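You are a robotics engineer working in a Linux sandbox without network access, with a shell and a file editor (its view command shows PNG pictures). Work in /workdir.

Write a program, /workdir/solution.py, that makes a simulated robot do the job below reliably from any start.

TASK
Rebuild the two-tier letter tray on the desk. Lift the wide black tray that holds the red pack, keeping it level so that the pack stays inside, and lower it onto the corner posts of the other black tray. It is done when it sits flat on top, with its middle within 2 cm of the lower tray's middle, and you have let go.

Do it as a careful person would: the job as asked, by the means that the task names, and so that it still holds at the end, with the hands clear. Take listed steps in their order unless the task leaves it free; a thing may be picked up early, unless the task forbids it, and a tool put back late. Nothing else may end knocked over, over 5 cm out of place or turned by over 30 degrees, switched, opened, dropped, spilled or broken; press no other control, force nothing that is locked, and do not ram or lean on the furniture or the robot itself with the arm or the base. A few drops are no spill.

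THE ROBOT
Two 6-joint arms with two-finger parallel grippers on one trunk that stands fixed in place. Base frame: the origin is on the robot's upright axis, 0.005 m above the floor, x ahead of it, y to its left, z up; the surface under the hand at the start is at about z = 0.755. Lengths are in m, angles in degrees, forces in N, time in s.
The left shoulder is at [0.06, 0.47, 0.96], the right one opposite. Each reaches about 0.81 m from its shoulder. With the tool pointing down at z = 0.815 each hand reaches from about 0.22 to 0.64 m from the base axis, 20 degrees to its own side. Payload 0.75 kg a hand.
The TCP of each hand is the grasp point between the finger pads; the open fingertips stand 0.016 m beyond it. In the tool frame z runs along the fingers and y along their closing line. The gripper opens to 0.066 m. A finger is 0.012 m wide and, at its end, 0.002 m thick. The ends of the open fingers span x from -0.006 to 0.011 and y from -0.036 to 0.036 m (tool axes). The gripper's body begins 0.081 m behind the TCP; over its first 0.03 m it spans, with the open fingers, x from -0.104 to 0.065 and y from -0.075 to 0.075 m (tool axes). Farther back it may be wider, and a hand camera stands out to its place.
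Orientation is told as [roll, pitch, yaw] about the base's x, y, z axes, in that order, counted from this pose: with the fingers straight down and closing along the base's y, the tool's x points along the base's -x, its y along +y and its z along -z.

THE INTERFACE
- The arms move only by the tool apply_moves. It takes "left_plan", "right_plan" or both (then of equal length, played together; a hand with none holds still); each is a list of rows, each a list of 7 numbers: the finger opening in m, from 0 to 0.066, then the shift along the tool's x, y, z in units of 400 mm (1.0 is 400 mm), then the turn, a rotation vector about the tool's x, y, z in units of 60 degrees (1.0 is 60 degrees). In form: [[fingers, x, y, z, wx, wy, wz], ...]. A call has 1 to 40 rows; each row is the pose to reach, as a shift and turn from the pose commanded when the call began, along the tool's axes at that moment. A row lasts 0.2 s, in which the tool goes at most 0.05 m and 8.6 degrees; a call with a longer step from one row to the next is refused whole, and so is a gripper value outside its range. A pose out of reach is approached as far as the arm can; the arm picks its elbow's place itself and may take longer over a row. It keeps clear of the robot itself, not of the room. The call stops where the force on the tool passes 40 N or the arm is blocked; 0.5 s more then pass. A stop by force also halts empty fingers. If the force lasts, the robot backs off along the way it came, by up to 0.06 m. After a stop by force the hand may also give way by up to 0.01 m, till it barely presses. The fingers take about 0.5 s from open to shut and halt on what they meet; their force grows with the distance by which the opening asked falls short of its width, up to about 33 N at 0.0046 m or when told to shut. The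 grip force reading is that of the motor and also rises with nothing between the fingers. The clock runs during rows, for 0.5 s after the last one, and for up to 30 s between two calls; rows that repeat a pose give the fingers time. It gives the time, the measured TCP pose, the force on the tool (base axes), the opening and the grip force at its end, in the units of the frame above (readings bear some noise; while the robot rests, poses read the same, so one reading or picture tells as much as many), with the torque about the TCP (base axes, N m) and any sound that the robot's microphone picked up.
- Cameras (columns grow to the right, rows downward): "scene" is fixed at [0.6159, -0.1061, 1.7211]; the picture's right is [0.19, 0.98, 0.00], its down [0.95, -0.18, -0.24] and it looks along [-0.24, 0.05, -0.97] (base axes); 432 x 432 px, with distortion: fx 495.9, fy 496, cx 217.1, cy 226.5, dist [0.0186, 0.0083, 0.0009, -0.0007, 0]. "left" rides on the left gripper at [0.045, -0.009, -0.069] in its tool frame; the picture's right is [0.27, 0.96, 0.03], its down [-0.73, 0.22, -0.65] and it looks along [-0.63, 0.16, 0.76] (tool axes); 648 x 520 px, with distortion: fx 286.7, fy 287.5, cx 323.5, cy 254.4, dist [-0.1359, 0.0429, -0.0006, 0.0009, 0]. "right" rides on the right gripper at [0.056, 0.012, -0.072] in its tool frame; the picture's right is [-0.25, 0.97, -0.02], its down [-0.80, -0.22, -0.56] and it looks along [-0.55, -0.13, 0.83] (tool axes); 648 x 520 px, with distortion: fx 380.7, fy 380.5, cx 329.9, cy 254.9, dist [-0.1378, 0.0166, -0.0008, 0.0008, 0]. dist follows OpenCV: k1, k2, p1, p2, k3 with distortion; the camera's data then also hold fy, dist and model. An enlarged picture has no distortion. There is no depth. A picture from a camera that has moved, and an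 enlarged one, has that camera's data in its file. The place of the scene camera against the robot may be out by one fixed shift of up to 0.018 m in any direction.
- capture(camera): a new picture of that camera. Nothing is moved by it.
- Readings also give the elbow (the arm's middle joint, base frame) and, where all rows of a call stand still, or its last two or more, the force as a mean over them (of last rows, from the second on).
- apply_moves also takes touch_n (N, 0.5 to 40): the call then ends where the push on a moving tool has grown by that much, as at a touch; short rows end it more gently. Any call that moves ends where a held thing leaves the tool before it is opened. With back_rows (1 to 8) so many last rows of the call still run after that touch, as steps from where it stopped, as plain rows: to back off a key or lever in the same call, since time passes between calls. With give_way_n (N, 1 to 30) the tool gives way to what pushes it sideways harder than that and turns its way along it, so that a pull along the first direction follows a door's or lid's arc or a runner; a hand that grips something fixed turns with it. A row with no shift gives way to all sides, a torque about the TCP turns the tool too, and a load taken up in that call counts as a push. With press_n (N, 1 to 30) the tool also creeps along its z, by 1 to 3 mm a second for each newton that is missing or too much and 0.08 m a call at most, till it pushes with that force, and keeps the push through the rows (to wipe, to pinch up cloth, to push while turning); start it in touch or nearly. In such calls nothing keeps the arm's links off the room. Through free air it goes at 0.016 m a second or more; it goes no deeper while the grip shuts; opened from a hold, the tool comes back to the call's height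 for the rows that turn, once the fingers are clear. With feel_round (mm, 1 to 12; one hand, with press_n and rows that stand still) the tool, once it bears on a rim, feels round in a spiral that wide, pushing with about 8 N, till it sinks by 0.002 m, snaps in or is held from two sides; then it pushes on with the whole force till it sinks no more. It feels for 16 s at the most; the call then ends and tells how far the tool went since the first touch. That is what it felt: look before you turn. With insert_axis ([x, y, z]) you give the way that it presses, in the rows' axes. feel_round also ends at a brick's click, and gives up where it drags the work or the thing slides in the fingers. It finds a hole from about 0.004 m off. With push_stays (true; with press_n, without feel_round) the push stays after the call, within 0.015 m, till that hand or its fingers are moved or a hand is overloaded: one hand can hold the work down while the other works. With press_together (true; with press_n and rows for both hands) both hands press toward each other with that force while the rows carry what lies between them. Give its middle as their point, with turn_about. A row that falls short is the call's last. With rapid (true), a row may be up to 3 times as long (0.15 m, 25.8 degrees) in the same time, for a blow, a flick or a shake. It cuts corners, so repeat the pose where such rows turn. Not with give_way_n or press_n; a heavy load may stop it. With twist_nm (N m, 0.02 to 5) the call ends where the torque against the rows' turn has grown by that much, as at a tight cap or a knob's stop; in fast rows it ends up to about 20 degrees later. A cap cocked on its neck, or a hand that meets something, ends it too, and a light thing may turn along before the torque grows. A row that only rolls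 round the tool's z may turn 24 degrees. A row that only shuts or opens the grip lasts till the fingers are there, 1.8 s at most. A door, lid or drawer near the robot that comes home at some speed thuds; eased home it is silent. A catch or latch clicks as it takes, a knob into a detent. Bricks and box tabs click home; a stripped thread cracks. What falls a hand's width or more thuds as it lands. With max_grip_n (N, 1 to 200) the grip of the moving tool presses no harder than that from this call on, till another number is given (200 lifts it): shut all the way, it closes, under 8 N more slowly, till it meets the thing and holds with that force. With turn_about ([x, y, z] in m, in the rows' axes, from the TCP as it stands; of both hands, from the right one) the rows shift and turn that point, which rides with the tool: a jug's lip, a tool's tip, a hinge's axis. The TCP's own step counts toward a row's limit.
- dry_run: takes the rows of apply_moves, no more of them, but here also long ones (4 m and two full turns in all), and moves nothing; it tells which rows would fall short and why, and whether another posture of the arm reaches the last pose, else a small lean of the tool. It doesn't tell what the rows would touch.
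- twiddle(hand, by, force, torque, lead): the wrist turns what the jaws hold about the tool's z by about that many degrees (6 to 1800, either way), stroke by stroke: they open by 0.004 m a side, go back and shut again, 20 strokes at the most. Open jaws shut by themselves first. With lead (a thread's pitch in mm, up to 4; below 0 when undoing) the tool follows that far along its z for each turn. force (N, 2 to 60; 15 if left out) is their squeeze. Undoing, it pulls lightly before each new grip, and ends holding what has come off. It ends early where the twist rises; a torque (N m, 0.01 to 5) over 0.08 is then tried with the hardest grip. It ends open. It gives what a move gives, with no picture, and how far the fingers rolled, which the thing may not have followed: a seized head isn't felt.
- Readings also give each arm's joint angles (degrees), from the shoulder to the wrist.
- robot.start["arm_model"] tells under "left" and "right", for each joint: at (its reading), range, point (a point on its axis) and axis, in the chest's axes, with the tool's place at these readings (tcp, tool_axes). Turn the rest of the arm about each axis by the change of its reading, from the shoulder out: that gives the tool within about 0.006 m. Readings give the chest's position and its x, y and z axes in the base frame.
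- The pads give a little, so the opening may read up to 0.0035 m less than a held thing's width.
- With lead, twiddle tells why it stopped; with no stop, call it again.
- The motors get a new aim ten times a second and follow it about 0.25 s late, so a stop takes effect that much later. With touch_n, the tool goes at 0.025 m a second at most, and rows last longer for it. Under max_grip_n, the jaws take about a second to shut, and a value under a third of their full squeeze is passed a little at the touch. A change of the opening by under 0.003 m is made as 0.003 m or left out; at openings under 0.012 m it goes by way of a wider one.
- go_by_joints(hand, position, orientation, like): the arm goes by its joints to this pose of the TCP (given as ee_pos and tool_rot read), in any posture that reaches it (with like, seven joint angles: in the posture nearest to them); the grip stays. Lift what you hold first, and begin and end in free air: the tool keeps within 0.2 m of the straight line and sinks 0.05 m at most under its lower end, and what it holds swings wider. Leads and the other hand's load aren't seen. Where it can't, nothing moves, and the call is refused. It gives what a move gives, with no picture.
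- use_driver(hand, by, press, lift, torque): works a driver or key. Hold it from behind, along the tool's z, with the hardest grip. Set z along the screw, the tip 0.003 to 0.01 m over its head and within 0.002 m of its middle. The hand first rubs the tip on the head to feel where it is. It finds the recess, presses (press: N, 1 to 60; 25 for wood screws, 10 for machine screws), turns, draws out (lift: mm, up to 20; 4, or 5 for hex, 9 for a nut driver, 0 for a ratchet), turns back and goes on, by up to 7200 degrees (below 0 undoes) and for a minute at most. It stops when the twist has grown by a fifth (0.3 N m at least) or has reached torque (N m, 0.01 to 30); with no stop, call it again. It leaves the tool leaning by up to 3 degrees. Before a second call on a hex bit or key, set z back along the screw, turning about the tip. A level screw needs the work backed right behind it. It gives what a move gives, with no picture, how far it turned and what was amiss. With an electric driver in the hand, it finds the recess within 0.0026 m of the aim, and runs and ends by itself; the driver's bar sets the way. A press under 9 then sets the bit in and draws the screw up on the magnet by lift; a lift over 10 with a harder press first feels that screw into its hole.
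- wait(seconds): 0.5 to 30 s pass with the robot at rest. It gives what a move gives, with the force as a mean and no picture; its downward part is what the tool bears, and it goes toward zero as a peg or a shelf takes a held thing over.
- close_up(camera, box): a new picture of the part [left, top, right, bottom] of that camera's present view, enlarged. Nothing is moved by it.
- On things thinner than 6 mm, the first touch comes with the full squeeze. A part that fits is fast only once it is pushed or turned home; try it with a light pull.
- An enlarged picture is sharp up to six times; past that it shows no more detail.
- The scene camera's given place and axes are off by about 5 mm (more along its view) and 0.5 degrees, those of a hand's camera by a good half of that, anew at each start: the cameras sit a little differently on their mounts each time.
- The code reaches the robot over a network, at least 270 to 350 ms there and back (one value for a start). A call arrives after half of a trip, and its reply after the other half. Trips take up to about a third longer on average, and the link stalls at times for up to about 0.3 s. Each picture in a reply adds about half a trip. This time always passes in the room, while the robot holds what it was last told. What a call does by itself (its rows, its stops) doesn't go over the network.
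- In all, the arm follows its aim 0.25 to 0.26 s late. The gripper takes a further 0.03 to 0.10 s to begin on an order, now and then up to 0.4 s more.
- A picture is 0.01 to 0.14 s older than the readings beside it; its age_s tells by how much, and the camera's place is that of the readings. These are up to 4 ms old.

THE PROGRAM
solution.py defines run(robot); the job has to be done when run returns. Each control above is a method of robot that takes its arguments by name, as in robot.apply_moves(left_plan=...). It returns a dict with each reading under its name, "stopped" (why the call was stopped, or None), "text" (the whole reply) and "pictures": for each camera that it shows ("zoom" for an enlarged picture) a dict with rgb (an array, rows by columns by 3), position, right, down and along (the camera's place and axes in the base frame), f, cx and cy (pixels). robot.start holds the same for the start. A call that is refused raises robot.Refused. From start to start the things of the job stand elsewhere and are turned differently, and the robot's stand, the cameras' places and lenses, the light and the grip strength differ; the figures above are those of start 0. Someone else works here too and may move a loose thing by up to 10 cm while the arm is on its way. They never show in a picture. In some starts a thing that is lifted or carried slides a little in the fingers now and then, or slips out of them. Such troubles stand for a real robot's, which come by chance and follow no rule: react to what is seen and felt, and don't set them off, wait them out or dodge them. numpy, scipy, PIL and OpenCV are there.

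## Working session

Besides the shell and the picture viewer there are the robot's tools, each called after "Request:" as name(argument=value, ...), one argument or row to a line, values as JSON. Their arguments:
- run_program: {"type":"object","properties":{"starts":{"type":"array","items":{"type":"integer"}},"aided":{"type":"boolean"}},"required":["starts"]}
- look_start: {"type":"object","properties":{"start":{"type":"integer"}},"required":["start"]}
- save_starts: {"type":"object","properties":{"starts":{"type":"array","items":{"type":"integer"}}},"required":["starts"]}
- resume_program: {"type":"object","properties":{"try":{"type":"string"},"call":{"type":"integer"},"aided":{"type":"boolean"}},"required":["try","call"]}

Start 0 reads:
time_s: 0.0
left_ee_pos: [0.3402, 0.099, 1.0119]
left_tool_rot: [0.7, 0.5, -0.1]
left_wrist_force: [0.1, 0.0, -0.1]
left_torque: [-0.09, -0.01, 0.0]
left_gripper_width: 0.0659
left_grasp_force: 0.0
left_joint angles: [53.0, 22.1, 0.0, 68.7, 0.0, 90.1, 52.8]
left_elbow: [0.1609, 0.3358, 1.2161]
right_ee_pos: [0.4198, -0.3505, 1.0142]
right_tool_rot: [-0.1, 0.5, -0.1]
right_wrist_force: [-0.2, -0.1, 0.2]
right_torque: [0.02, -0.06, 0.0]
right_gripper_width: 0.0659
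right_grasp_force: 0.1
right_joint angles: [18.4, 4.6, 0.0, 93.1, 0.0, 82.9, 18.4]
right_elbow: [0.1391, -0.4439, 1.254]
chest position: [-0.0001, -0.0001, 0.9599]
chest axes: [[1.0, 0.0, 0.0], [0.0, 1.0, 0.0], [0.0, 0.0, 1.0]]
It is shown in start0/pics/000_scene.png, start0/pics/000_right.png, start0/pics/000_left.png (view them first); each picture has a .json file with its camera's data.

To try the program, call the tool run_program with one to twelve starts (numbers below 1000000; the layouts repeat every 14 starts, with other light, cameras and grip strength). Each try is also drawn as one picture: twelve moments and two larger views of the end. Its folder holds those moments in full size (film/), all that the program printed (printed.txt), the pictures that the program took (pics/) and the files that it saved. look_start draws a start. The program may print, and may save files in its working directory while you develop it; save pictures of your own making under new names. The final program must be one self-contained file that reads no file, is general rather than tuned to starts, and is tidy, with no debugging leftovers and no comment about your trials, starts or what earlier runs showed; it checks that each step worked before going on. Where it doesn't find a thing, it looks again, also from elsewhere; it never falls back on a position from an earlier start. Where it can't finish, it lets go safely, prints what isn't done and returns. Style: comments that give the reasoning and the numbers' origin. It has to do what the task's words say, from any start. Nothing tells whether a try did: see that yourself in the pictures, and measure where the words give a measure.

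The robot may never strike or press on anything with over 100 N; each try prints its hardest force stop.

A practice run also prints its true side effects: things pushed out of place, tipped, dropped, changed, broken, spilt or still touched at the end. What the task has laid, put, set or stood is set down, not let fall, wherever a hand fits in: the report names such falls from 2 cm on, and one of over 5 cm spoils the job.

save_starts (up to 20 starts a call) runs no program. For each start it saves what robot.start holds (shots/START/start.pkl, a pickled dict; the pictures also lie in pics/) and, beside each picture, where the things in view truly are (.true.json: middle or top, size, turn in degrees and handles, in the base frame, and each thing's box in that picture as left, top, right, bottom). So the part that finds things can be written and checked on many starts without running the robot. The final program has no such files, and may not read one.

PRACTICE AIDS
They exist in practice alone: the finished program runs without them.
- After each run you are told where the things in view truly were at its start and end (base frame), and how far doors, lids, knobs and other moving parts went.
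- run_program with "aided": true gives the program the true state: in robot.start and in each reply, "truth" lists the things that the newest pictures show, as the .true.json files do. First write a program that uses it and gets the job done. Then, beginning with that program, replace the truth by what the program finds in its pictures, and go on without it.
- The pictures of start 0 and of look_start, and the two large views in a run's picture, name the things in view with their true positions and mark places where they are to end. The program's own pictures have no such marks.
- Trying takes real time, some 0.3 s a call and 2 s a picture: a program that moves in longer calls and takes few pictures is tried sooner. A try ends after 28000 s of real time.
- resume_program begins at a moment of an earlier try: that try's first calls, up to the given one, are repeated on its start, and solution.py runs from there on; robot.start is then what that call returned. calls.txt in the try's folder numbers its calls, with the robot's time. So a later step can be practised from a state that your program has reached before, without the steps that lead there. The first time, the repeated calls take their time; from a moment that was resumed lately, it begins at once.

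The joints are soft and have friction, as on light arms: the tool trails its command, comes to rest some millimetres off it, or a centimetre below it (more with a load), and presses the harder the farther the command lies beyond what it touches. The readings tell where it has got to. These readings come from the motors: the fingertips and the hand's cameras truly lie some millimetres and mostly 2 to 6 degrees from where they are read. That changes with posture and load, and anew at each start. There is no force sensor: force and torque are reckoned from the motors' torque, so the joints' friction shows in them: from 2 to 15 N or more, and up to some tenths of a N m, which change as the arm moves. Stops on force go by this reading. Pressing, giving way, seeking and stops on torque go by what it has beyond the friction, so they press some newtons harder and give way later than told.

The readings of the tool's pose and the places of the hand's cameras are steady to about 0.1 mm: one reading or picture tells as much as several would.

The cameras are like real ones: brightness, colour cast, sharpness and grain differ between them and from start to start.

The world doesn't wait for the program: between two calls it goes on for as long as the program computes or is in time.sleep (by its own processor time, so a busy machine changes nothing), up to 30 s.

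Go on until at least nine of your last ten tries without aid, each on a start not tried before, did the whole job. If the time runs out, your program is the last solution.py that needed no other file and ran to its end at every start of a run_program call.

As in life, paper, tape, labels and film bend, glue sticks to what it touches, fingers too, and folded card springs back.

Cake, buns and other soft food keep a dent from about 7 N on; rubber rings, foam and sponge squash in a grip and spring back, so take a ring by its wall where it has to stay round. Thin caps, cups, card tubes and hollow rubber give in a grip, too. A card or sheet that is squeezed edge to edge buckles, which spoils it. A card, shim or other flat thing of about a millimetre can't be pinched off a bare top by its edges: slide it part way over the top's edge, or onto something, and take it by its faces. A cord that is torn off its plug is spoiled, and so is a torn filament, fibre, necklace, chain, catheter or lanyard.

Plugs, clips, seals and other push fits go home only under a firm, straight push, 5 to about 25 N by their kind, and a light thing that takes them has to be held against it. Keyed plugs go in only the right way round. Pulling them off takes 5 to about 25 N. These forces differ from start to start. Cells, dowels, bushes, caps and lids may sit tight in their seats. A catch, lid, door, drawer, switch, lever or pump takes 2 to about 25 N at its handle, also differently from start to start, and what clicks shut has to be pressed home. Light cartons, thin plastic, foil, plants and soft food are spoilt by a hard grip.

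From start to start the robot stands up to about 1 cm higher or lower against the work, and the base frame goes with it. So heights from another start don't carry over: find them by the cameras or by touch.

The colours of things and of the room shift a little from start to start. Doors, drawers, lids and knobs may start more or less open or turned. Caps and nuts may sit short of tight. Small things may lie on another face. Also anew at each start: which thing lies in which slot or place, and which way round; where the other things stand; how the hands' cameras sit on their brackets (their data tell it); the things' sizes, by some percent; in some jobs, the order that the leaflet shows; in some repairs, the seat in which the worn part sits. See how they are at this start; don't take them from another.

```bash
cd /workdir && ls -laR . | head -50 && cat start0/pics/*.json
```

```text
.:
total 16
drwxr-xr-x  4 agent agent 4096 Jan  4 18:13 .
drwxr-xr-x 22 root  root  4096 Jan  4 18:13 ..
drwxr-xr-x  2 agent agent 4096 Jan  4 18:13 pics
drwxr-xr-x  3 agent agent 4096 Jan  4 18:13 start0

./pics:
total 8
drwxr-xr-x 2 agent agent 4096 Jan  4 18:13 .
drwxr-xr-x 4 agent agent 4096 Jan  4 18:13 ..

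./start0:
total 12
drwxr-xr-x 3 agent agent 4096 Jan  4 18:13 .
drwxr-xr-x 4 agent agent 4096 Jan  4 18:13 ..
drwxr-xr-x 2 agent agent 4096 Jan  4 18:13 pics

./start0/pics:
total 1056
drwxr-xr-x 2 agent agent   4096 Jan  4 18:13 .
drwxr-xr-x 3 agent agent   4096 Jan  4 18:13 ..
-rw-r--r-- 1 agent agent    276 Jan  1  1970 000_left.json
-rw-r--r-- 1 agent agent 441305 Jan  1  1970 000_left.png
-rw-r--r-- 1 agent agent    278 Jan  1  1970 000_right.json
-rw-r--r-- 1 agent agent 356623 Jan  1  1970 000_right.png
-rw-r--r-- 1 agent agent    275 Jan  1  1970 000_scene.json
-rw-r--r-- 1 agent agent 256053 Jan  1  1970 000_scene.png
{"position": [0.2954, 0.0891, 1.0808], "right": [-0.2732, 0.9619, -0.0105], "down": [0.7318, 0.2148, 0.6468], "along": [0.6244, 0.169, -0.7625], "f": 286.7, "cx": 323.5, "cy": 254.4, "fy": 287.5, "dist": [-0.1359, 0.0429, -0.0006, 0.0009, 0], "model": "radial", "age_s": 0.08}{"position": [0.3639, -0.338, 1.0864], "right": [0.2562, 0.9666, 0.0142], "down": [0.8011, -0.2205, 0.5564], "along": [0.5409, -0.1311, -0.8307], "f": 380.7, "cx": 329.9, "cy": 254.9, "fy": 380.5, "dist": [-0.1378, 0.0166, -0.0008, 0.0008, 0], "model": "radial", "age_s": 0.081}{"position": [0.6159, -0.1061, 1.7211], "right": [0.1891, 0.982, 0.0], "down": [0.9522, -0.1834, -0.2442], "along": [-0.2398, 0.0462, -0.9697], "f": 495.9, "cx": 217.1, "cy": 226.5, "fy": 496.0, "dist": [0.0186, 0.0083, 0.0009, -0.0007, 0], "model": "radial", "age_s": 0.091}
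```

View /workdir/start0/pics/000_scene.png

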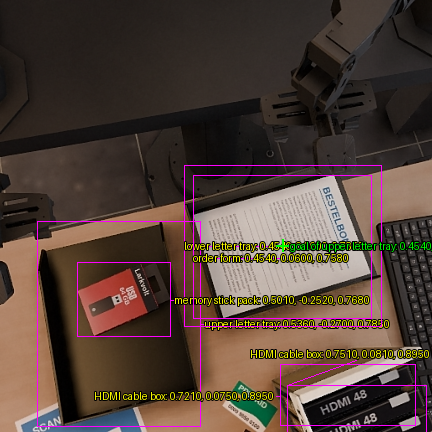

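View /workdir/start0/pics/000_right.png

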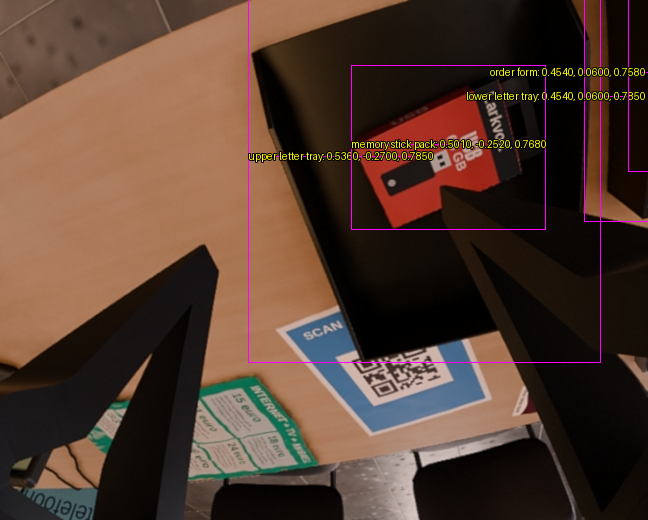

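View /workdir/start0/pics/000_left.png

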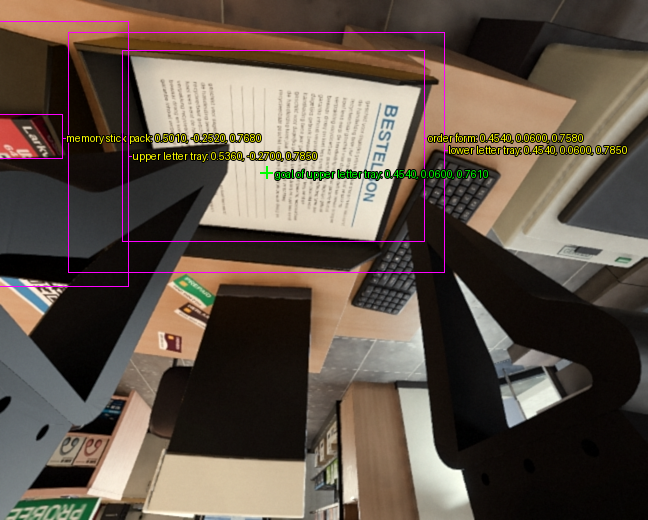

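Request:
save_starts(
  starts=[0,1,2,3,4,5,6,7,8,9,10,11,12,13,14,15,16,17,18,19],
)

```text
shots/0: start.pkl, pics/000_scene.true.json, pics/000_right.true.json, pics/000_left.true.json
shots/1: start.pkl, pics/000_scene.true.json, pics/000_right.true.json, pics/000_left.true.json
shots/2: start.pkl, pics/000_scene.true.json, pics/000_right.true.json, pics/000_left.true.json
shots/3: start.pkl, pics/000_scene.true.json, pics/000_right.true.json, pics/000_left.true.json
shots/4: start.pkl, pics/000_scene.true.json, pics/000_right.true.json, pics/000_left.true.json
shots/5: start.pkl, pics/000_scene.true.json, pics/000_right.true.json, pics/000_left.true.json
shots/6: start.pkl, pics/000_scene.true.json, pics/000_right.true.json, pics/000_left.true.json
shots/7: start.pkl, pics/000_scene.true.json, pics/000_right.true.json, pics/000_left.true.json
shots/8: start.pkl, pics/000_scene.true.json, pics/000_right.true.json, pics/000_left.true.json
shots/9: start.pkl, pics/000_scene.true.json, pics/000_right.true.json, pics/000_left.true.json
shots/10: start.pkl, pics/000_scene.true.json, pics/000_right.true.json, pics/000_left.true.json
shots/11: start.pkl, pics/000_scene.true.json, pics/000_right.true.json, pics/000_left.true.json
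shots/12: start.pkl, pics/000_scene.true.json, pics/000_right.true.json, pics/000_left.true.json
shots/13: start.pkl, pics/000_scene.true.json, pics/000_right.true.json, pics/000_left.true.json
shots/14: start.pkl, pics/000_scene.true.json, pics/000_right.true.json, pics/000_left.true.json
shots/15: start.pkl, pics/000_scene.true.json, pics/000_right.true.json, pics/000_left.true.json
shots/16: start.pkl, pics/000_scene.true.json, pics/000_right.true.json, pics/000_left.true.json
shots/17: start.pkl, pics/000_scene.true.json, pics/000_right.true.json, pics/000_left.true.json
shots/18: start.pkl, pics/000_scene.true.json, pics/000_right.true.json, pics/000_left.true.json
shots/19: start.pkl, pics/000_scene.true.json, pics/000_right.true.json, pics/000_left.true.json
```

```bash
cd /workdir && ls -R shots/0 && cat shots/0/pics/000_scene.true.json && python3 -c "
import pickle
d=pickle.load(open('shots/0/start.pkl','rb'))
for k,v in d.items():
    if k=='pictures':
        for c,p in v.items():
            print(c,{a:(b if a!='rgb' else b.shape) for a,b in p.items()})
    else: print(k,repr(v))
"; nproc; free -g; python3 -c "import cv2,scipy,numpy;print(cv2.__version__,scipy.__version__,numpy.__version__)"; pip list 2>/dev/null
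```

```text
shots/0:
pics
start.pkl

shots/0/pics:
000_left.json
000_left.png
000_left.true.json
000_right.json
000_right.png
000_right.true.json
000_scene.json
000_scene.png
000_scene.true.json
{"time_s": 0.0, "things": [{"name": "upper letter tray", "centre": [0.536, -0.27, 0.785], "size": [0.32, 0.236, 0.06], "yaw": 3.0, "tilt": 0, "foot_top_z": [0.755, 0.815], "box": [37, 221, 200, 426]}, {"name": "lower letter tray", "centre": [0.454, 0.06, 0.785], "size": [0.32, 0.236, 0.06], "yaw": -84.0, "tilt": 0, "foot_top_z": [0.755, 0.815], "box": [184, 165, 381, 326]}, {"name": "memory stick pack", "centre": [0.501, -0.252, 0.768], "size": [0.09, 0.019, 0.154], "yaw": 13.0, "tilt": 90, "foot_top_z": [0.758, 0.777], "box": [77, 262, 170, 336]}, {"name": "order form", "centre": [0.454, 0.06, 0.758], "corners": [[0.543, 0.219, 0.759], [0.334, 0.197, 0.758], [0.364, -0.098, 0.758], [0.573, -0.077, 0.759]], "top_z": 0.759, "own_corners": [[0.364, -0.098, 0.758], [0.573, -0.077, 0.759], [0.543, 0.219, 0.759], [0.334, 0.197, 0.758]], "lies_open": 1.0, "box": [193, 175, 371, 318]}, {"name": "HDMI cable box", "centre": [0.721, 0.075, 0.895], "size": [0.157, 0.024, 0.227], "yaw": 100.0, "tilt": 0, "foot_top_z": [0.781, 1.008], "box": [280, 364, 415, 425]}, {"name": "HDMI cable box", "centre": [0.751, 0.081, 0.895], "size": [0.157, 0.024, 0.227], "yaw": 100.0, "tilt": 0, "foot_top_z": [0.781, 1.008], "box": [287, 385, 426, 450]}]}stopped None
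text 'time_s: 0.0\nleft_ee_pos: [0.3402, 0.099, 1.0119]\nleft_tool_rot: [0.7, 0.5, -0.1]\nleft_wrist_force: [0.1, 0.0, -0.1]\nleft_torque: [-0.09, -0.01, 0.0]\nleft_gripper_width: 0.0659\nleft_grasp_force: 0.0\nleft_joint angles: [53.0, 22.1, 0.0, 68.7, 0.0, 90.1, 52.8]\nleft_elbow: [0.1609, 0.3358, 1.2161]\nright_ee_pos: [0.4198, -0.3505, 1.0142]\nright_tool_rot: [-0.1, 0.5, -0.1]\nright_wrist_force: [-0.2, -0.1, 0.2]\nright_torque: [0.02, -0.06, 0.0]\nright_gripper_width: 0.0659\nright_grasp_force: 0.1\nright_joint angles: [18.4, 4.6, 0.0, 93.1, 0.0, 82.9, 18.4]\nright_elbow: [0.1391, -0.4439, 1.254]\nchest position: [-0.0001, -0.0001, 0.9599]\nchest axes: [[1.0, 0.0, 0.0], [0.0, 1.0, 0.0], [0.0, 0.0, 1.0]]'
time_s 0.0
left_ee_pos [0.3402, 0.099, 1.0119]
left_tool_rot [0.7, 0.5, -0.1]
left_wrist_force [0.1, 0.0, -0.1]
left_torque [-0.09, -0.01, 0.0]
left_gripper_width 0.0659
left_grasp_force 0.0
left_joint angles [53.0, 22.1, 0.0, 68.7, 0.0, 90.1, 52.8]
left_elbow [0.1609, 0.3358, 1.2161]
right_ee_pos [0.4198, -0.3505, 1.0142]
right_tool_rot [-0.1, 0.5, -0.1]
right_wrist_force [-0.2, -0.1, 0.2]
right_torque [0.02, -0.06, 0.0]
right_gripper_width 0.0659
right_grasp_force 0.1
right_joint angles [18.4, 4.6, 0.0, 93.1, 0.0, 82.9, 18.4]
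right_elbow [0.1391, -0.4439, 1.254]
chest position [-0.0001, -0.0001, 0.9599]
chest axes [[1.0, 0.0, 0.0], [0.0, 1.0, 0.0], [0.0, 0.0, 1.0]]
scene {'position': array([ 0.6159, -0.1061,  1.7211]), 'right': array([0.1891, 0.982 , 0.    ]), 'down': array([ 0.9522, -0.1834, -0.2442]), 'along': array([-0.2398,  0.0462, -0.9697]), 'f': 495.9, 'cx': 217.1, 'cy': 226.5, 'fy': 496.0, 'dist': array([ 0.0186,  0.0083,  0.0009, -0.0007,  0.    ]), 'model': 'radial', 'age_s': 0.091, 'rgb': (432, 432, 3)}
right {'position': array([ 0.3639, -0.338 ,  1.0864]), 'right': array([0.2562, 0.9666, 0.0142]), 'down': array([ 0.8011, -0.2205,  0.5564]), 'along': array([ 0.5409, -0.1311, -0.8307]), 'f': 380.7, 'cx': 329.9, 'cy': 254.9, 'fy': 380.5, 'dist': array([-0.1378,  0.0166, -0.0008,  0.0008,  0.    ]), 'model': 'radial', 'age_s': 0.081, 'rgb': (520, 648, 3)}
left {'position': array([0.2954, 0.0891, 1.0808]), 'right': array([-0.2732,  0.9619, -0.0105]), 'down': array([0.7318, 0.2148, 0.6468]), 'along': array([ 0.6244,  0.169 , -0.7625]), 'f': 286.7, 'cx': 323.5, 'cy': 254.4, 'fy': 287.5, 'dist': array([-0.1359,  0.0429, -0.0006,  0.0009,  0.    ]), 'model': 'radial', 'age_s': 0.08, 'rgb': (520, 648, 3)}
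arm_model {'left': {'at': [52.96, 22.08, 0.0, 68.72, 0.0, 90.11, 52.83], 'range': [[-175.0, 175.0], [-104.0, 70.0], [0.0, 0.0], [2.0, 178.0], [-175.0, 175.0], [-105.0, 126.0], [-175.0, 175.0]], 'point': [[0.06, 0.47, -0.0481], [0.06, 0.47, 0.0], [0.06, 0.47, 0.0], [0.1612, 0.3359, 0.2556], [0.2816, 0.1763, 0.2528], [0.3419, 0.0965, 0.2514], [0.3409, 0.0978, 0.1467]], 'axis': [[0.0, 0.0, -1.0], [0.7982, 0.6024, 0.0], [0.0, 0.0, 0.0], [0.7982, 0.6024, 0.0], [-0.6023, 0.7982, 0.0139], [0.7982, 0.6024, 0.0001], [0.0095, -0.0127, 0.9999]], 'slides': [False, False, False, False, False, False, False], 'tcp': [0.34, 0.099, 0.0517], 'tool_axes': [[-1.0, 0.0014, 0.0087], [0.0015, 0.9999, 0.0127], [-0.0087, 0.0127, -0.9999]]}, 'right': {'at': [18.36, 4.62, 0.0, 93.09, 0.05, 82.86, 18.38], 'range': [[-175.0, 175.0], [-104.0, 70.0], [0.0, 0.0], [2.0, 178.0], [-175.0, 175.0], [-105.0, 126.0], [-175.0, 175.0]], 'point': [[0.06, -0.47, -0.048], [0.06, -0.47, 0.0], [0.06, -0.47, 0.0], [0.1393, -0.4437, 0.2942], [0.3274, -0.3812, 0.2674], [0.4214, -0.35, 0.254], [0.4204, -0.3503, 0.1493]], 'axis': [[0.0, 0.0, 1.0], [-0.315, 0.9491, 0.0], [0.0, 0.0, 0.0], [-0.315, 0.9491, 0.0], [0.9405, 0.3122, -0.1341], [-0.3149, 0.9491, 0.0008], [-0.0097, -0.0024, -1.0]], 'slides': [False, False, False, False, False, False, False], 'tcp': [0.4196, -0.3505, 0.0543], 'tool_axes': [[-1.0, 0.0013, 0.0089], [0.0012, 1.0, -0.0024], [-0.0089, -0.0024, -1.0]]}}
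2
               total        used        free      shared  buff/cache   available
Mem:               3           0           3           0           0           3
Swap:              0           0           0
4.12.0 1.16.1 2.3.5
```

```bash
cd /workdir && mkdir -p v && python3 -c "
import pickle,numpy as np,cv2
for name,rng in (('a',range(0,12)),('b',range(12,20))):
    ims=[]
    for s in rng:
        d=pickle.load(open(f'shots/{s}/start.pkl','rb'))
        im=np.array(d['pictures']['scene']['rgb'])[:,:,::-1].copy()
        cv2.putText(im,str(s),(5,25),0,0.9,(0,255,255),2)
        ims.append(im)
    rows=[np.hstack(ims[i:i+4]) for i in range(0,len(ims),4)]
    cv2.imwrite(f'v/scenes_{name}.png',np.vstack(rows))
"
```

```text
(no output)
```

View /workdir/v/scenes_a.png

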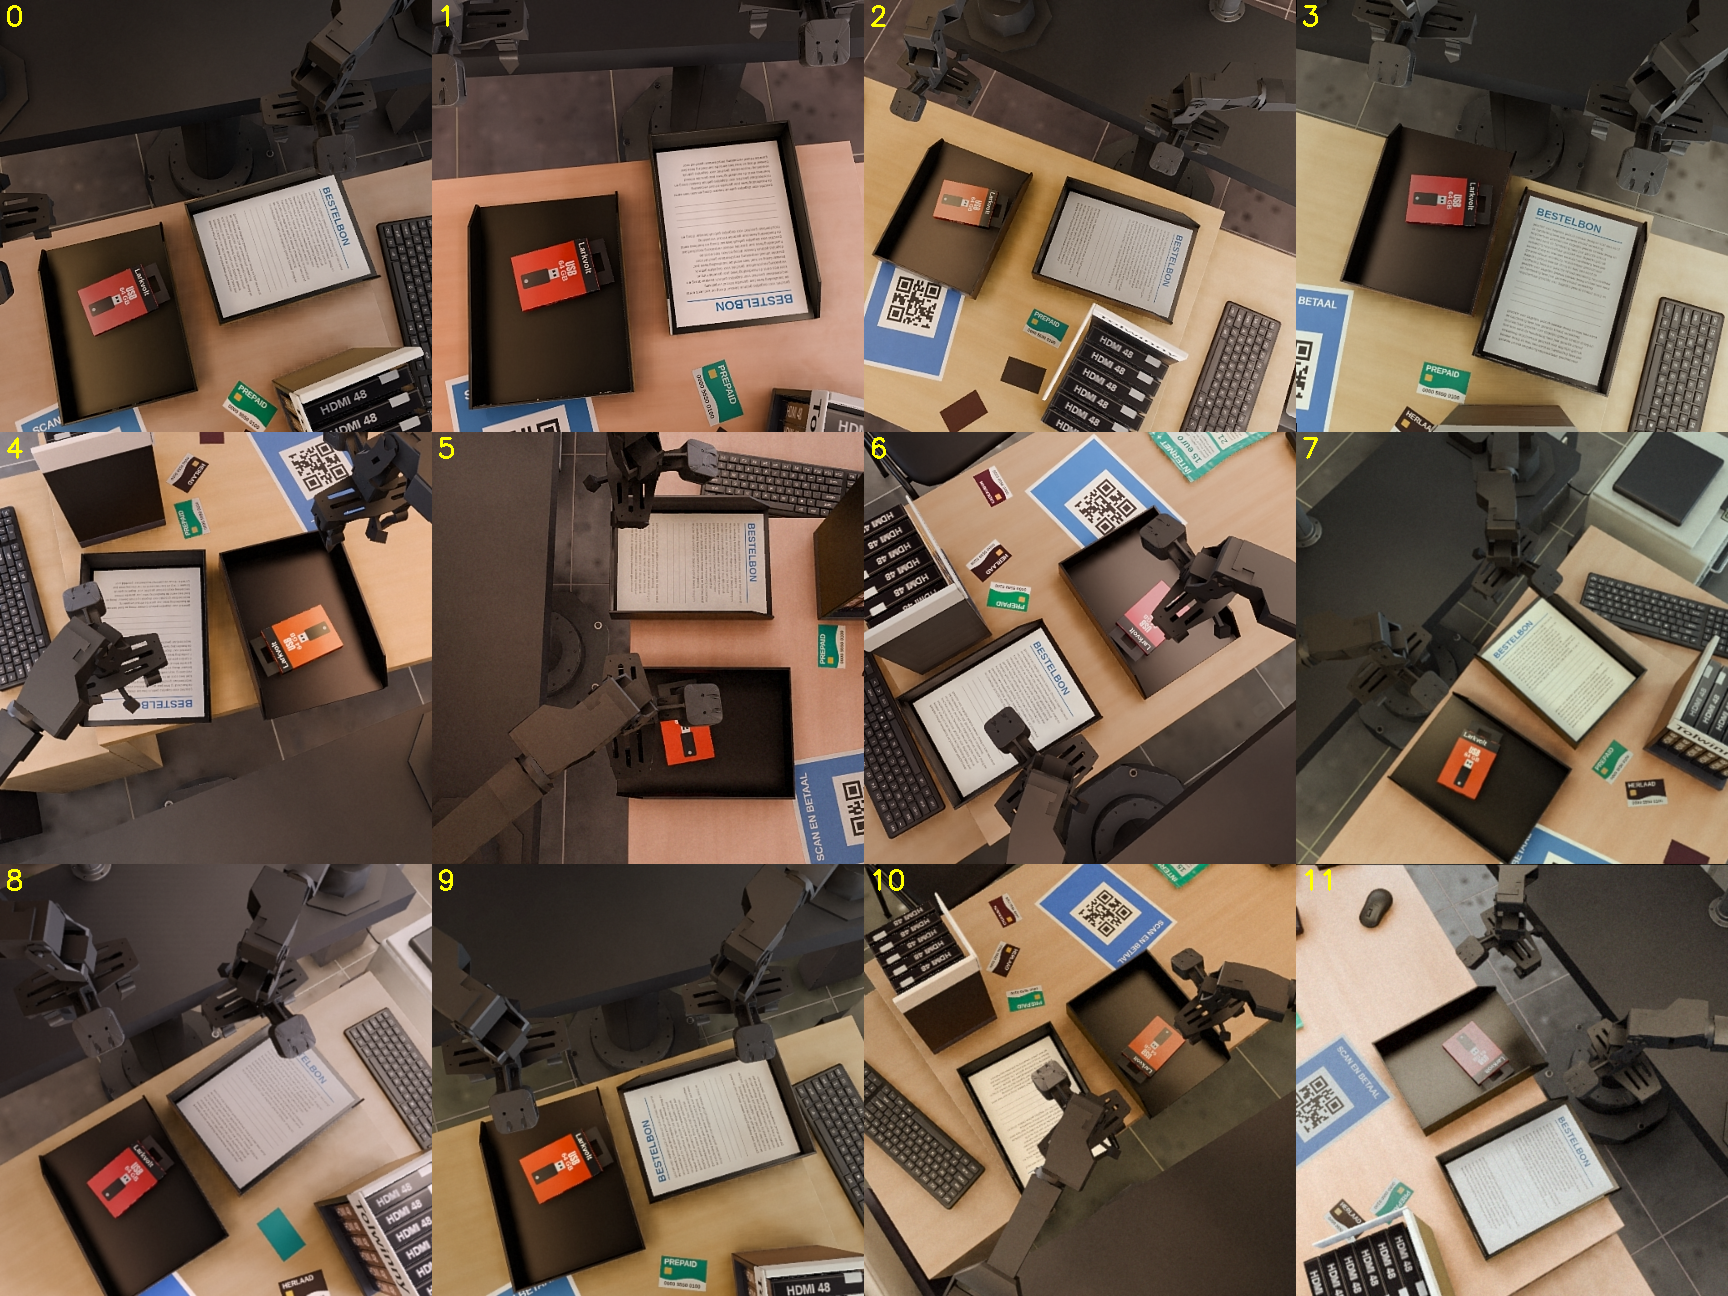

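View /workdir/v/scenes_b.png

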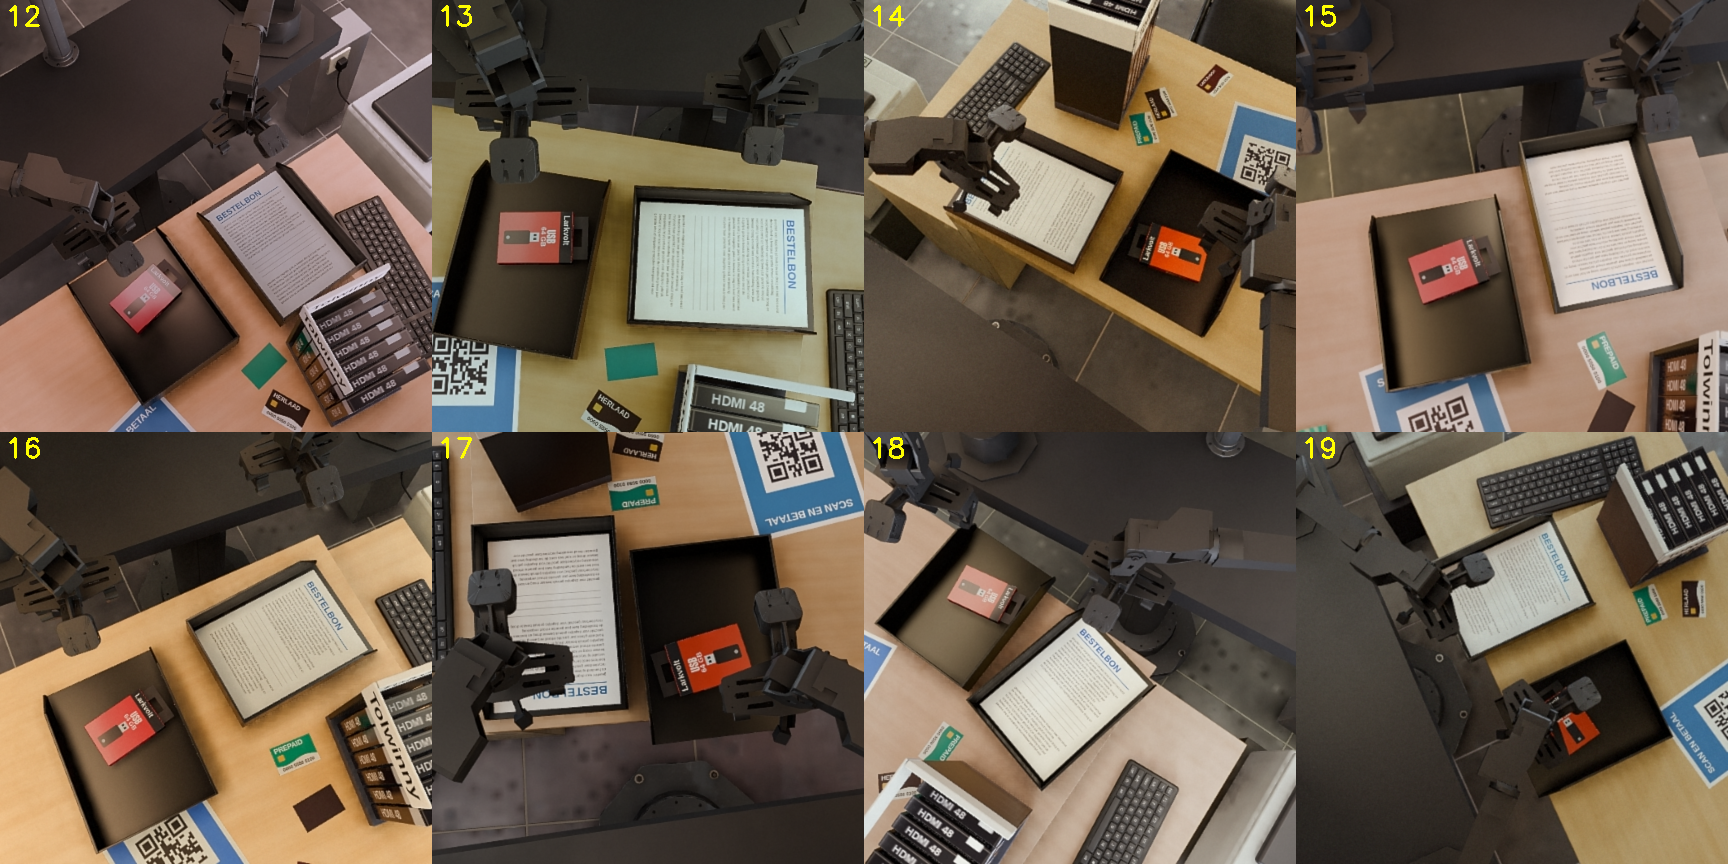

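```bash
cd /workdir && python3 -c "
import pickle,json,numpy as np
for s in range(20):
    d=pickle.load(open(f'shots/{s}/start.pkl','rb'))
    print('==',s,d['left_ee_pos'],d['right_ee_pos'],d['pictures']['scene']['position'],d['pictures']['scene']['f'],d['pictures']['left']['f'],d['pictures']['right']['f'], d['chest position'])
    seen={}
    for c in ('scene','left','right'):
        for t in json.load(open(f'shots/{s}/pics/000_{c}.true.json'))['things']:
            seen[(t['name'],tuple(t['centre']))]=t
    for t in seen.values():
        print('   ',t['name'],t['centre'],t.get('size'),t.get('yaw'),t.get('tilt'),t.get('foot_top_z'))
"
```

```text
== 0 [0.3402, 0.099, 1.0119] [0.4198, -0.3505, 1.0142] [ 0.6159 -0.1061  1.7211] 495.9 286.7 380.7 [-0.0001, -0.0001, 0.9599]
    upper letter tray [0.536, -0.27, 0.785] [0.32, 0.236, 0.06] 3.0 0 [0.755, 0.815]
    lower letter tray [0.454, 0.06, 0.785] [0.32, 0.236, 0.06] -84.0 0 [0.755, 0.815]
    memory stick pack [0.501, -0.252, 0.768] [0.09, 0.019, 0.154] 13.0 90 [0.758, 0.777]
    order form [0.454, 0.06, 0.758] None None None None
    HDMI cable box [0.721, 0.075, 0.895] [0.157, 0.024, 0.227] 100.0 0 [0.781, 1.008]
    HDMI cable box [0.751, 0.081, 0.895] [0.157, 0.024, 0.227] 100.0 0 [0.781, 1.008]
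== 1 [0.2885, 0.0248, 1.0376] [0.347, -0.3564, 1.0806] [ 0.7129 -0.1798  1.6935] 573.8 303.1 328.1 [0.0002, 0.0, 0.9601]
    upper letter tray [0.57, -0.324, 0.786] [0.32, 0.236, 0.06] 2.0 0 [0.756, 0.816]
    lower letter tray [0.478, -0.032, 0.786] [0.32, 0.236, 0.06] -177.0 0 [0.756, 0.816]
    order form [0.478, -0.032, 0.759] None None None None
    memory stick pack [0.535, -0.306, 0.768] [0.088, 0.019, 0.15] 12.0 90 [0.759, 0.777]
== 2 [0.2878, 0.0383, 1.0427] [0.4037, -0.3771, 1.048] [0.7965 0.0763 2.0459] 577.4 306.0 291.3 [-0.0001, -0.0001, 0.9601]
    upper letter tray [0.551, -0.334, 0.795] [0.32, 0.236, 0.06] 5.0 0 [0.765, 0.825]
    lower letter tray [0.461, 0.027, 0.795] [0.32, 0.236, 0.06] -82.0 0 [0.765, 0.825]
    memory stick pack [0.515, -0.317, 0.778] [0.091, 0.019, 0.156] 15.0 90 [0.768, 0.788]
    order form [0.461, 0.027, 0.768] None None None None
    HDMI cable box [0.677, 0.13, 0.9] [0.148, 0.027, 0.217] 88.0 0 [0.792, 1.008]
    computer mouse [0.443, -0.721, 0.784] [0.067, 0.121, 0.038] -77.0 0 [0.765, 0.804]
== 3 [0.3486, 0.2324, 1.0625] [0.2785, -0.0822, 1.0557] [0.6404 0.136  1.7218] 526.7 269.2 282.1 [0.0001, -0.0001, 0.9601]
    upper letter tray [0.451, -0.064, 0.795] [0.32, 0.236, 0.06] -1.0 0 [0.765, 0.825]
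    lower letter tray [0.523, 0.195, 0.795] [0.32, 0.236, 0.06] -3.0 0 [0.765, 0.825]
    memory stick pack [0.417, -0.043, 0.777] [0.09, 0.019, 0.154] 9.0 90 [0.768, 0.787]
    order form [0.523, 0.195, 0.768] None None None None
== 4 [0.3532, 0.0171, 0.9664] [0.4317, -0.3667, 1.0306] [ 0.1476 -0.0592  1.7051] 518.6 294.8 327.8 [0.0, -0.0, 0.96]
    upper letter tray [0.403, -0.318, 0.787] [0.32, 0.236, 0.06] -6.0 0 [0.757, 0.817]
    lower letter tray [0.477, -0.034, 0.787] [0.32, 0.236, 0.06] -19.0 0 [0.757, 0.817]
    order form [0.477, -0.034, 0.761] None None None None
    memory stick pack [0.371, -0.295, 0.77] [0.09, 0.019, 0.154] 4.0 90 [0.76, 0.779]
    prepaid card [0.696, -0.206, 0.758] [0.086, 0.054, 0.001] -4.0 0 [0.757, 0.758]
    payment leaflet [0.72, -0.504, 0.758] None None None None
== 5 [0.3412, 0.0952, 1.0212] [0.3476, -0.2317, 1.0393] [ 0.3806 -0.2319  1.7441] 501.6 275.0 327.6 [0.0001, -0.0001, 0.96]
    upper letter tray [0.475, -0.246, 0.797] [0.32, 0.236, 0.06] 1.0 0 [0.767, 0.827]
    lower letter tray [0.454, 0.09, 0.797] [0.32, 0.236, 0.06] -179.0 0 [0.767, 0.827]
    memory stick pack [0.441, -0.227, 0.78] [0.089, 0.019, 0.152] 11.0 90 [0.77, 0.789]
    order form [0.454, 0.09, 0.771] None None None None
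    HDMI cable box [0.737, 0.068, 0.898] [0.16, 0.026, 0.21] 91.0 0 [0.793, 1.003]
    HDMI cable box [0.765, 0.068, 0.898] [0.16, 0.026, 0.21] 91.0 0 [0.793, 1.003]
== 6 [0.3516, 0.0345, 0.9625] [0.4256, -0.2784, 1.0384] [ 0.3772 -0.0195  1.7461] 489.2 317.6 343.3 [-0.0, -0.0001, 0.9597]
    upper letter tray [0.507, -0.317, 0.784] [0.32, 0.236, 0.06] -4.0 0 [0.753, 0.814]
    lower letter tray [0.51, 0.048, 0.783] [0.32, 0.236, 0.06] 85.0 0 [0.753, 0.813]
    order form [0.51, 0.048, 0.757] None None None None
    memory stick pack [0.475, -0.295, 0.766] [0.093, 0.02, 0.159] 6.0 90 [0.757, 0.776]
    HDMI cable box [0.691, 0.056, 0.892] [0.139, 0.026, 0.225] 84.0 0 [0.78, 1.005]
    HDMI cable box [0.722, 0.053, 0.892] [0.139, 0.026, 0.225] 84.0 0 [0.78, 1.005]
    cable display [0.761, 0.047, 0.91] [0.168, 0.211, 0.313] 84.0 0 [0.753, 1.067]
    HDMI cable box [0.752, 0.05, 0.892] [0.139, 0.026, 0.225] 84.0 0 [0.78, 1.005]
    prepaid card [0.696, -0.095, 0.754] [0.086, 0.054, 0.001] 45.0 0 [0.753, 0.754]
    payment leaflet [0.736, -0.383, 0.754] None None None None
    HDMI cable box [0.783, 0.047, 0.892] [0.139, 0.026, 0.225] 84.0 0 [0.78, 1.005]
== 7 [0.3327, 0.1224, 1.04] [0.3152, -0.1616, 1.0943] [ 0.6776 -0.2716  2.053 ] 583.2 329.4 289.8 [-0.0002, -0.0001, 0.96]
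    upper letter tray [0.484, -0.175, 0.788] [0.32, 0.236, 0.06] 4.0 0 [0.758, 0.818]
    lower letter tray [0.466, 0.132, 0.788] [0.32, 0.236, 0.06] -5.0 0 [0.758, 0.818]
    order form [0.466, 0.132, 0.762] None None None None
    memory stick pack [0.449, -0.157, 0.771] [0.091, 0.019, 0.154] 14.0 90 [0.761, 0.78]
    HDMI cable box [0.745, 0.189, 0.886] [0.145, 0.024, 0.207] 99.0 0 [0.782, 0.99]
== 8 [0.345, 0.0793, 1.0192] [0.2612, -0.1266, 1.0902] [ 0.5902 -0.1293  1.7167] 483.0 283.7 308.3 [0.0, 0.0, 0.9599]
    upper letter tray [0.47, -0.223, 0.782] [0.32, 0.236, 0.06] 4.0 0 [0.752, 0.812]
    lower letter tray [0.425, 0.095, 0.782] [0.32, 0.236, 0.06] -81.0 0 [0.752, 0.812]
    order form [0.425, 0.095, 0.755] None None None None
    HDMI cable box [0.674, 0.164, 0.879] [0.14, 0.027, 0.203] 89.0 0 [0.778, 0.981]
    memory stick pack [0.434, -0.206, 0.764] [0.088, 0.018, 0.15] 14.0 90 [0.755, 0.774]
    HDMI cable box [0.702, 0.164, 0.879] [0.14, 0.027, 0.203] 89.0 0 [0.778, 0.981]
    HDMI cable box [0.729, 0.163, 0.879] [0.14, 0.027, 0.203] 89.0 0 [0.778, 0.981]
    cable display [0.738, 0.161, 0.908] [0.178, 0.189, 0.311] 89.0 0 [0.752, 1.063]
    prepaid card [0.664, -0.005, 0.752] [0.086, 0.054, 0.001] 8.0 180 [0.752, 0.753]
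    HDMI cable box [0.757, 0.163, 0.879] [0.14, 0.027, 0.203] 89.0 0 [0.778, 0.981]
== 9 [0.3411, 0.0951, 0.9926] [0.3568, -0.2186, 1.0426] [ 0.5967 -0.1091  1.716 ] 494.3 280.0 304.1 [-0.0001, -0.0001, 0.9599]
    upper letter tray [0.505, -0.25, 0.781] [0.32, 0.236, 0.06] 2.0 0 [0.75, 0.811]
    lower letter tray [0.467, 0.058, 0.78] [0.32, 0.236, 0.06] 91.0 0 [0.75, 0.81]
    order form [0.467, 0.058, 0.754] None None None None
    memory stick pack [0.471, -0.23, 0.763] [0.092, 0.019, 0.157] 12.0 90 [0.753, 0.773]
    HDMI cable box [0.758, 0.097, 0.886] [0.141, 0.028, 0.225] 80.0 0 [0.774, 0.998]
== 10 [0.2715, 0.1023, 1.0896] [0.3585, -0.2144, 1.0008] [0.1109 0.1936 2.0533] 583.2 323.9 317.3 [0.0, -0.0, 0.9601]
    upper letter tray [0.462, -0.177, 0.796] [0.32, 0.236, 0.06] 6.0 0 [0.766, 0.826]
    lower letter tray [0.435, 0.13, 0.796] [0.32, 0.236, 0.06] -2.0 0 [0.766, 0.826]
    memory stick pack [0.426, -0.161, 0.778] [0.088, 0.018, 0.15] 16.0 90 [0.769, 0.787]
    order form [0.435, 0.13, 0.769] None None None None
== 11 [0.339, 0.2449, 1.0386] [0.3411, -0.0946, 0.9691] [0.6919 0.46   2.024 ] 589.0 276.4 339.2 [-0.0001, -0.0001, 0.9601]
    upper letter tray [0.508, -0.051, 0.79] [0.32, 0.236, 0.06] -1.0 0 [0.76, 0.82]
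    lower letter tray [0.529, 0.26, 0.79] [0.32, 0.236, 0.06] -5.0 0 [0.76, 0.82]
    memory stick pack [0.474, -0.03, 0.772] [0.092, 0.019, 0.156] 9.0 90 [0.763, 0.782]
    order form [0.529, 0.26, 0.763] None None None None
== 12 [0.3372, 0.1082, 1.0058] [0.3545, -0.222, 1.0167] [ 0.7732 -0.3059  2.0181] 589.0 281.3 332.4 [-0.0, 0.0001, 0.9599]
    upper letter tray [0.444, -0.212, 0.784] [0.32, 0.236, 0.06] -4.0 0 [0.754, 0.814]
    lower letter tray [0.491, 0.113, 0.784] [0.32, 0.236, 0.06] -4.0 0 [0.754, 0.814]
    memory stick pack [0.411, -0.19, 0.767] [0.091, 0.019, 0.156] 6.0 90 [0.757, 0.777]
    order form [0.491, 0.113, 0.758] None None None None
    HDMI cable box [0.722, 0.043, 0.877] [0.161, 0.025, 0.194] 77.0 0 [0.78, 0.974]
    HDMI cable box [0.749, 0.036, 0.877] [0.161, 0.025, 0.194] 77.0 0 [0.78, 0.974]
    prepaid card [0.682, -0.096, 0.755] [0.086, 0.054, 0.001] 94.0 180 [0.754, 0.755]
== 13 [0.2888, -0.0165, 0.9615] [0.3541, -0.3108, 1.057] [ 0.6568 -0.1572  1.7159] 545.4 285.7 277.1 [0.0, -0.0, 0.9601]
    upper letter tray [0.471, -0.369, 0.783] [0.32, 0.236, 0.06] -7.0 0 [0.752, 0.813]
    lower letter tray [0.467, -0.029, 0.782] [0.32, 0.236, 0.06] -90.0 0 [0.752, 0.812]
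    order form [0.467, -0.029, 0.756] None None None None
    memory stick pack [0.44, -0.345, 0.765] [0.092, 0.019, 0.157] 3.0 90 [0.756, 0.775]
    HDMI cable box [0.689, -0.016, 0.883] [0.159, 0.028, 0.207] 83.0 0 [0.78, 0.987]
    HDMI cable box [0.718, -0.02, 0.883] [0.159, 0.028, 0.207] 83.0 0 [0.78, 0.987]
    prepaid card [0.643, -0.18, 0.753] [0.086, 0.054, 0.001] 99.0 180 [0.752, 0.753]
== 14 [0.3464, 0.0733, 0.964] [0.4616, -0.3364, 0.9918] [ 0.1735 -0.2172  1.6754] 443.7 307.1 308.0 [-0.0001, 0.0001, 0.9601]
    upper letter tray [0.536, -0.27, 0.785] [0.32, 0.236, 0.06] 3.0 0 [0.755, 0.815]
    lower letter tray [0.454, 0.06, 0.785] [0.32, 0.236, 0.06] -84.0 0 [0.755, 0.815]
    order form [0.454, 0.06, 0.758] None None None None
    memory stick pack [0.501, -0.252, 0.768] [0.09, 0.019, 0.154] 13.0 90 [0.758, 0.777]
    HDMI cable box [0.721, 0.075, 0.895] [0.157, 0.024, 0.227] 100.0 0 [0.781, 1.008]
    HDMI cable box [0.751, 0.081, 0.895] [0.157, 0.024, 0.227] 100.0 0 [0.781, 1.008]
    payment leaflet [0.804, -0.343, 0.755] None None None None
    cable display [0.792, 0.086, 0.914] [0.17, 0.216, 0.318] 100.0 0 [0.755, 1.073]
    HDMI cable box [0.782, 0.086, 0.895] [0.157, 0.024, 0.227] 100.0 0 [0.781, 1.008]
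== 15 [0.3535, -0.0047, 0.9636] [0.3954, -0.4266, 1.0766] [ 0.768 -0.24   1.672] 504.4 276.6 330.3 [-0.0001, -0.0002, 0.96]
    upper letter tray [0.57, -0.324, 0.786] [0.32, 0.236, 0.06] 2.0 0 [0.756, 0.816]
    lower letter tray [0.478, -0.032, 0.786] [0.32, 0.236, 0.06] -177.0 0 [0.756, 0.816]
    order form [0.478, -0.032, 0.759] None None None None
    memory stick pack [0.535, -0.306, 0.768] [0.088, 0.019, 0.15] 12.0 90 [0.759, 0.777]
    prepaid card [0.733, -0.074, 0.756] [0.086, 0.054, 0.001] 15.0 0 [0.756, 0.757]
    HDMI cable box [0.784, 0.084, 0.887] [0.147, 0.028, 0.212] 73.0 0 [0.781, 0.993]
== 16 [0.2845, 0.0573, 1.0526] [0.3573, -0.3018, 1.0104] [ 0.7055 -0.2186  1.7227] 477.7 310.4 288.3 [-0.0001, -0.0, 0.96]
    upper letter tray [0.551, -0.334, 0.795] [0.32, 0.236, 0.06] 5.0 0 [0.765, 0.825]
    lower letter tray [0.461, 0.027, 0.795] [0.32, 0.236, 0.06] -82.0 0 [0.765, 0.825]
    memory stick pack [0.515, -0.317, 0.778] [0.091, 0.019, 0.156] 15.0 90 [0.768, 0.788]
    order form [0.461, 0.027, 0.768] None None None None
    HDMI cable box [0.677, 0.13, 0.9] [0.148, 0.027, 0.217] 88.0 0 [0.792, 1.008]
== 17 [0.4012, 0.2201, 1.0014] [0.3387, -0.1016, 0.9749] [0.2984 0.0794 1.7315] 577.4 377.7 278.0 [-0.0002, -0.0002, 0.9601]
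    upper letter tray [0.451, -0.064, 0.795] [0.32, 0.236, 0.06] -1.0 0 [0.765, 0.825]
    lower letter tray [0.523, 0.195, 0.795] [0.32, 0.236, 0.06] -3.0 0 [0.765, 0.825]
    memory stick pack [0.417, -0.043, 0.777] [0.09, 0.019, 0.154] 9.0 90 [0.768, 0.787]
    order form [0.523, 0.195, 0.768] None None None None
    cable display [0.84, 0.167, 0.915] [0.182, 0.196, 0.3] 103.0 0 [0.765, 1.065]
    HDMI cable box [0.831, 0.167, 0.898] [0.159, 0.025, 0.217] 103.0 0 [0.79, 1.007]
    prepaid card [0.734, 0.028, 0.765] [0.086, 0.054, 0.001] 91.0 0 [0.765, 0.766]
== 18 [0.2888, -0.0185, 0.9664] [0.3508, -0.3244, 1.0505] [0.5795 0.0398 1.7196] 437.2 292.1 281.7 [0.0002, 0.0001, 0.96]
    upper letter tray [0.403, -0.318, 0.787] [0.32, 0.236, 0.06] -6.0 0 [0.757, 0.817]
    lower letter tray [0.477, -0.034, 0.787] [0.32, 0.236, 0.06] -19.0 0 [0.757, 0.817]
    order form [0.477, -0.034, 0.761] None None None None
    memory stick pack [0.371, -0.295, 0.77] [0.09, 0.019, 0.154] 4.0 90 [0.76, 0.779]
== 19 [0.2847, 0.0558, 1.0502] [0.3618, -0.2089, 1.0514] [ 0.3237 -0.1653  2.1025] 583.2 321.2 264.7 [0.0, 0.0002, 0.9601]
    upper letter tray [0.475, -0.246, 0.797] [0.32, 0.236, 0.06] 1.0 0 [0.767, 0.827]
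    lower letter tray [0.454, 0.09, 0.797] [0.32, 0.236, 0.06] -179.0 0 [0.767, 0.827]
    memory stick pack [0.441, -0.227, 0.78] [0.089, 0.019, 0.152] 11.0 90 [0.77, 0.789]
    order form [0.454, 0.09, 0.771] None None None None
```

```bash
cd /workdir && python3 -c "
import pickle,numpy as np,cv2
for cam in ('left','right'):
    ims=[]
    for s in (1,3,4,5,8,11):
        d=pickle.load(open(f'shots/{s}/start.pkl','rb'))
        im=np.array(d['pictures'][cam]['rgb'])[:,:,::-1].copy()
        im=(255*(im/255.)**0.6).astype(np.uint8)
        cv2.putText(im,str(s),(5,25),0,0.9,(0,255,255),2)
        ims.append(im)
    rows=[np.hstack(ims[i:i+3]) for i in range(0,len(ims),3)]
    cv2.imwrite(f'v/{cam}_a.png',np.vstack(rows))
"
cat > solution.py <<'E'
import numpy as np, pickle
def proj(p,P):
    d=np.array(P)-p['position']; z=d@p['along']
    return p['cx']+p['f']*(d@p['right'])/z, p['cy']+p['f']*(d@p['down'])/z
def run(robot):
    s=robot.start
    print(s['truth'])
    print([m for m in dir(robot) if not m.startswith('_')])
    p=s['pictures']['scene']
    T=s['truth']
    things=T if isinstance(T,list) else T.get('things') or T.get('scene')
    if isinstance(things,dict): things=things['things']
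    out=[]
    for t in things:
        if 'tray' in t['name']:
            a=np.radians(t['yaw']);R=np.array([[np.cos(a),-np.sin(a),0],[np.sin(a),np.cos(a),0],[0,0,1]])
            u,v=proj(p,t['centre'])
            r=robot.close_up(camera='scene',box=[max(0,int(u-110)),max(0,int(v-110)),min(431,int(u+110)),min(431,int(v+110))])
            print(r['text']); out.append(r)
            for sx in(-1,1):
                for sy in(-1,1):
                    u,v=proj(p,np.array(t['centre'])+R@[sx*.15,sy*.11,0])
                    try:
                        r=robot.close_up(camera='scene',box=[int(u-30),int(v-30),int(u+30),int(v+30)])
                        out.append(r)
                    except robot.Refused as e: print(e)
    pickle.dump(out,open('zooms.pkl','wb'))
E
```

```text
(no output)
```

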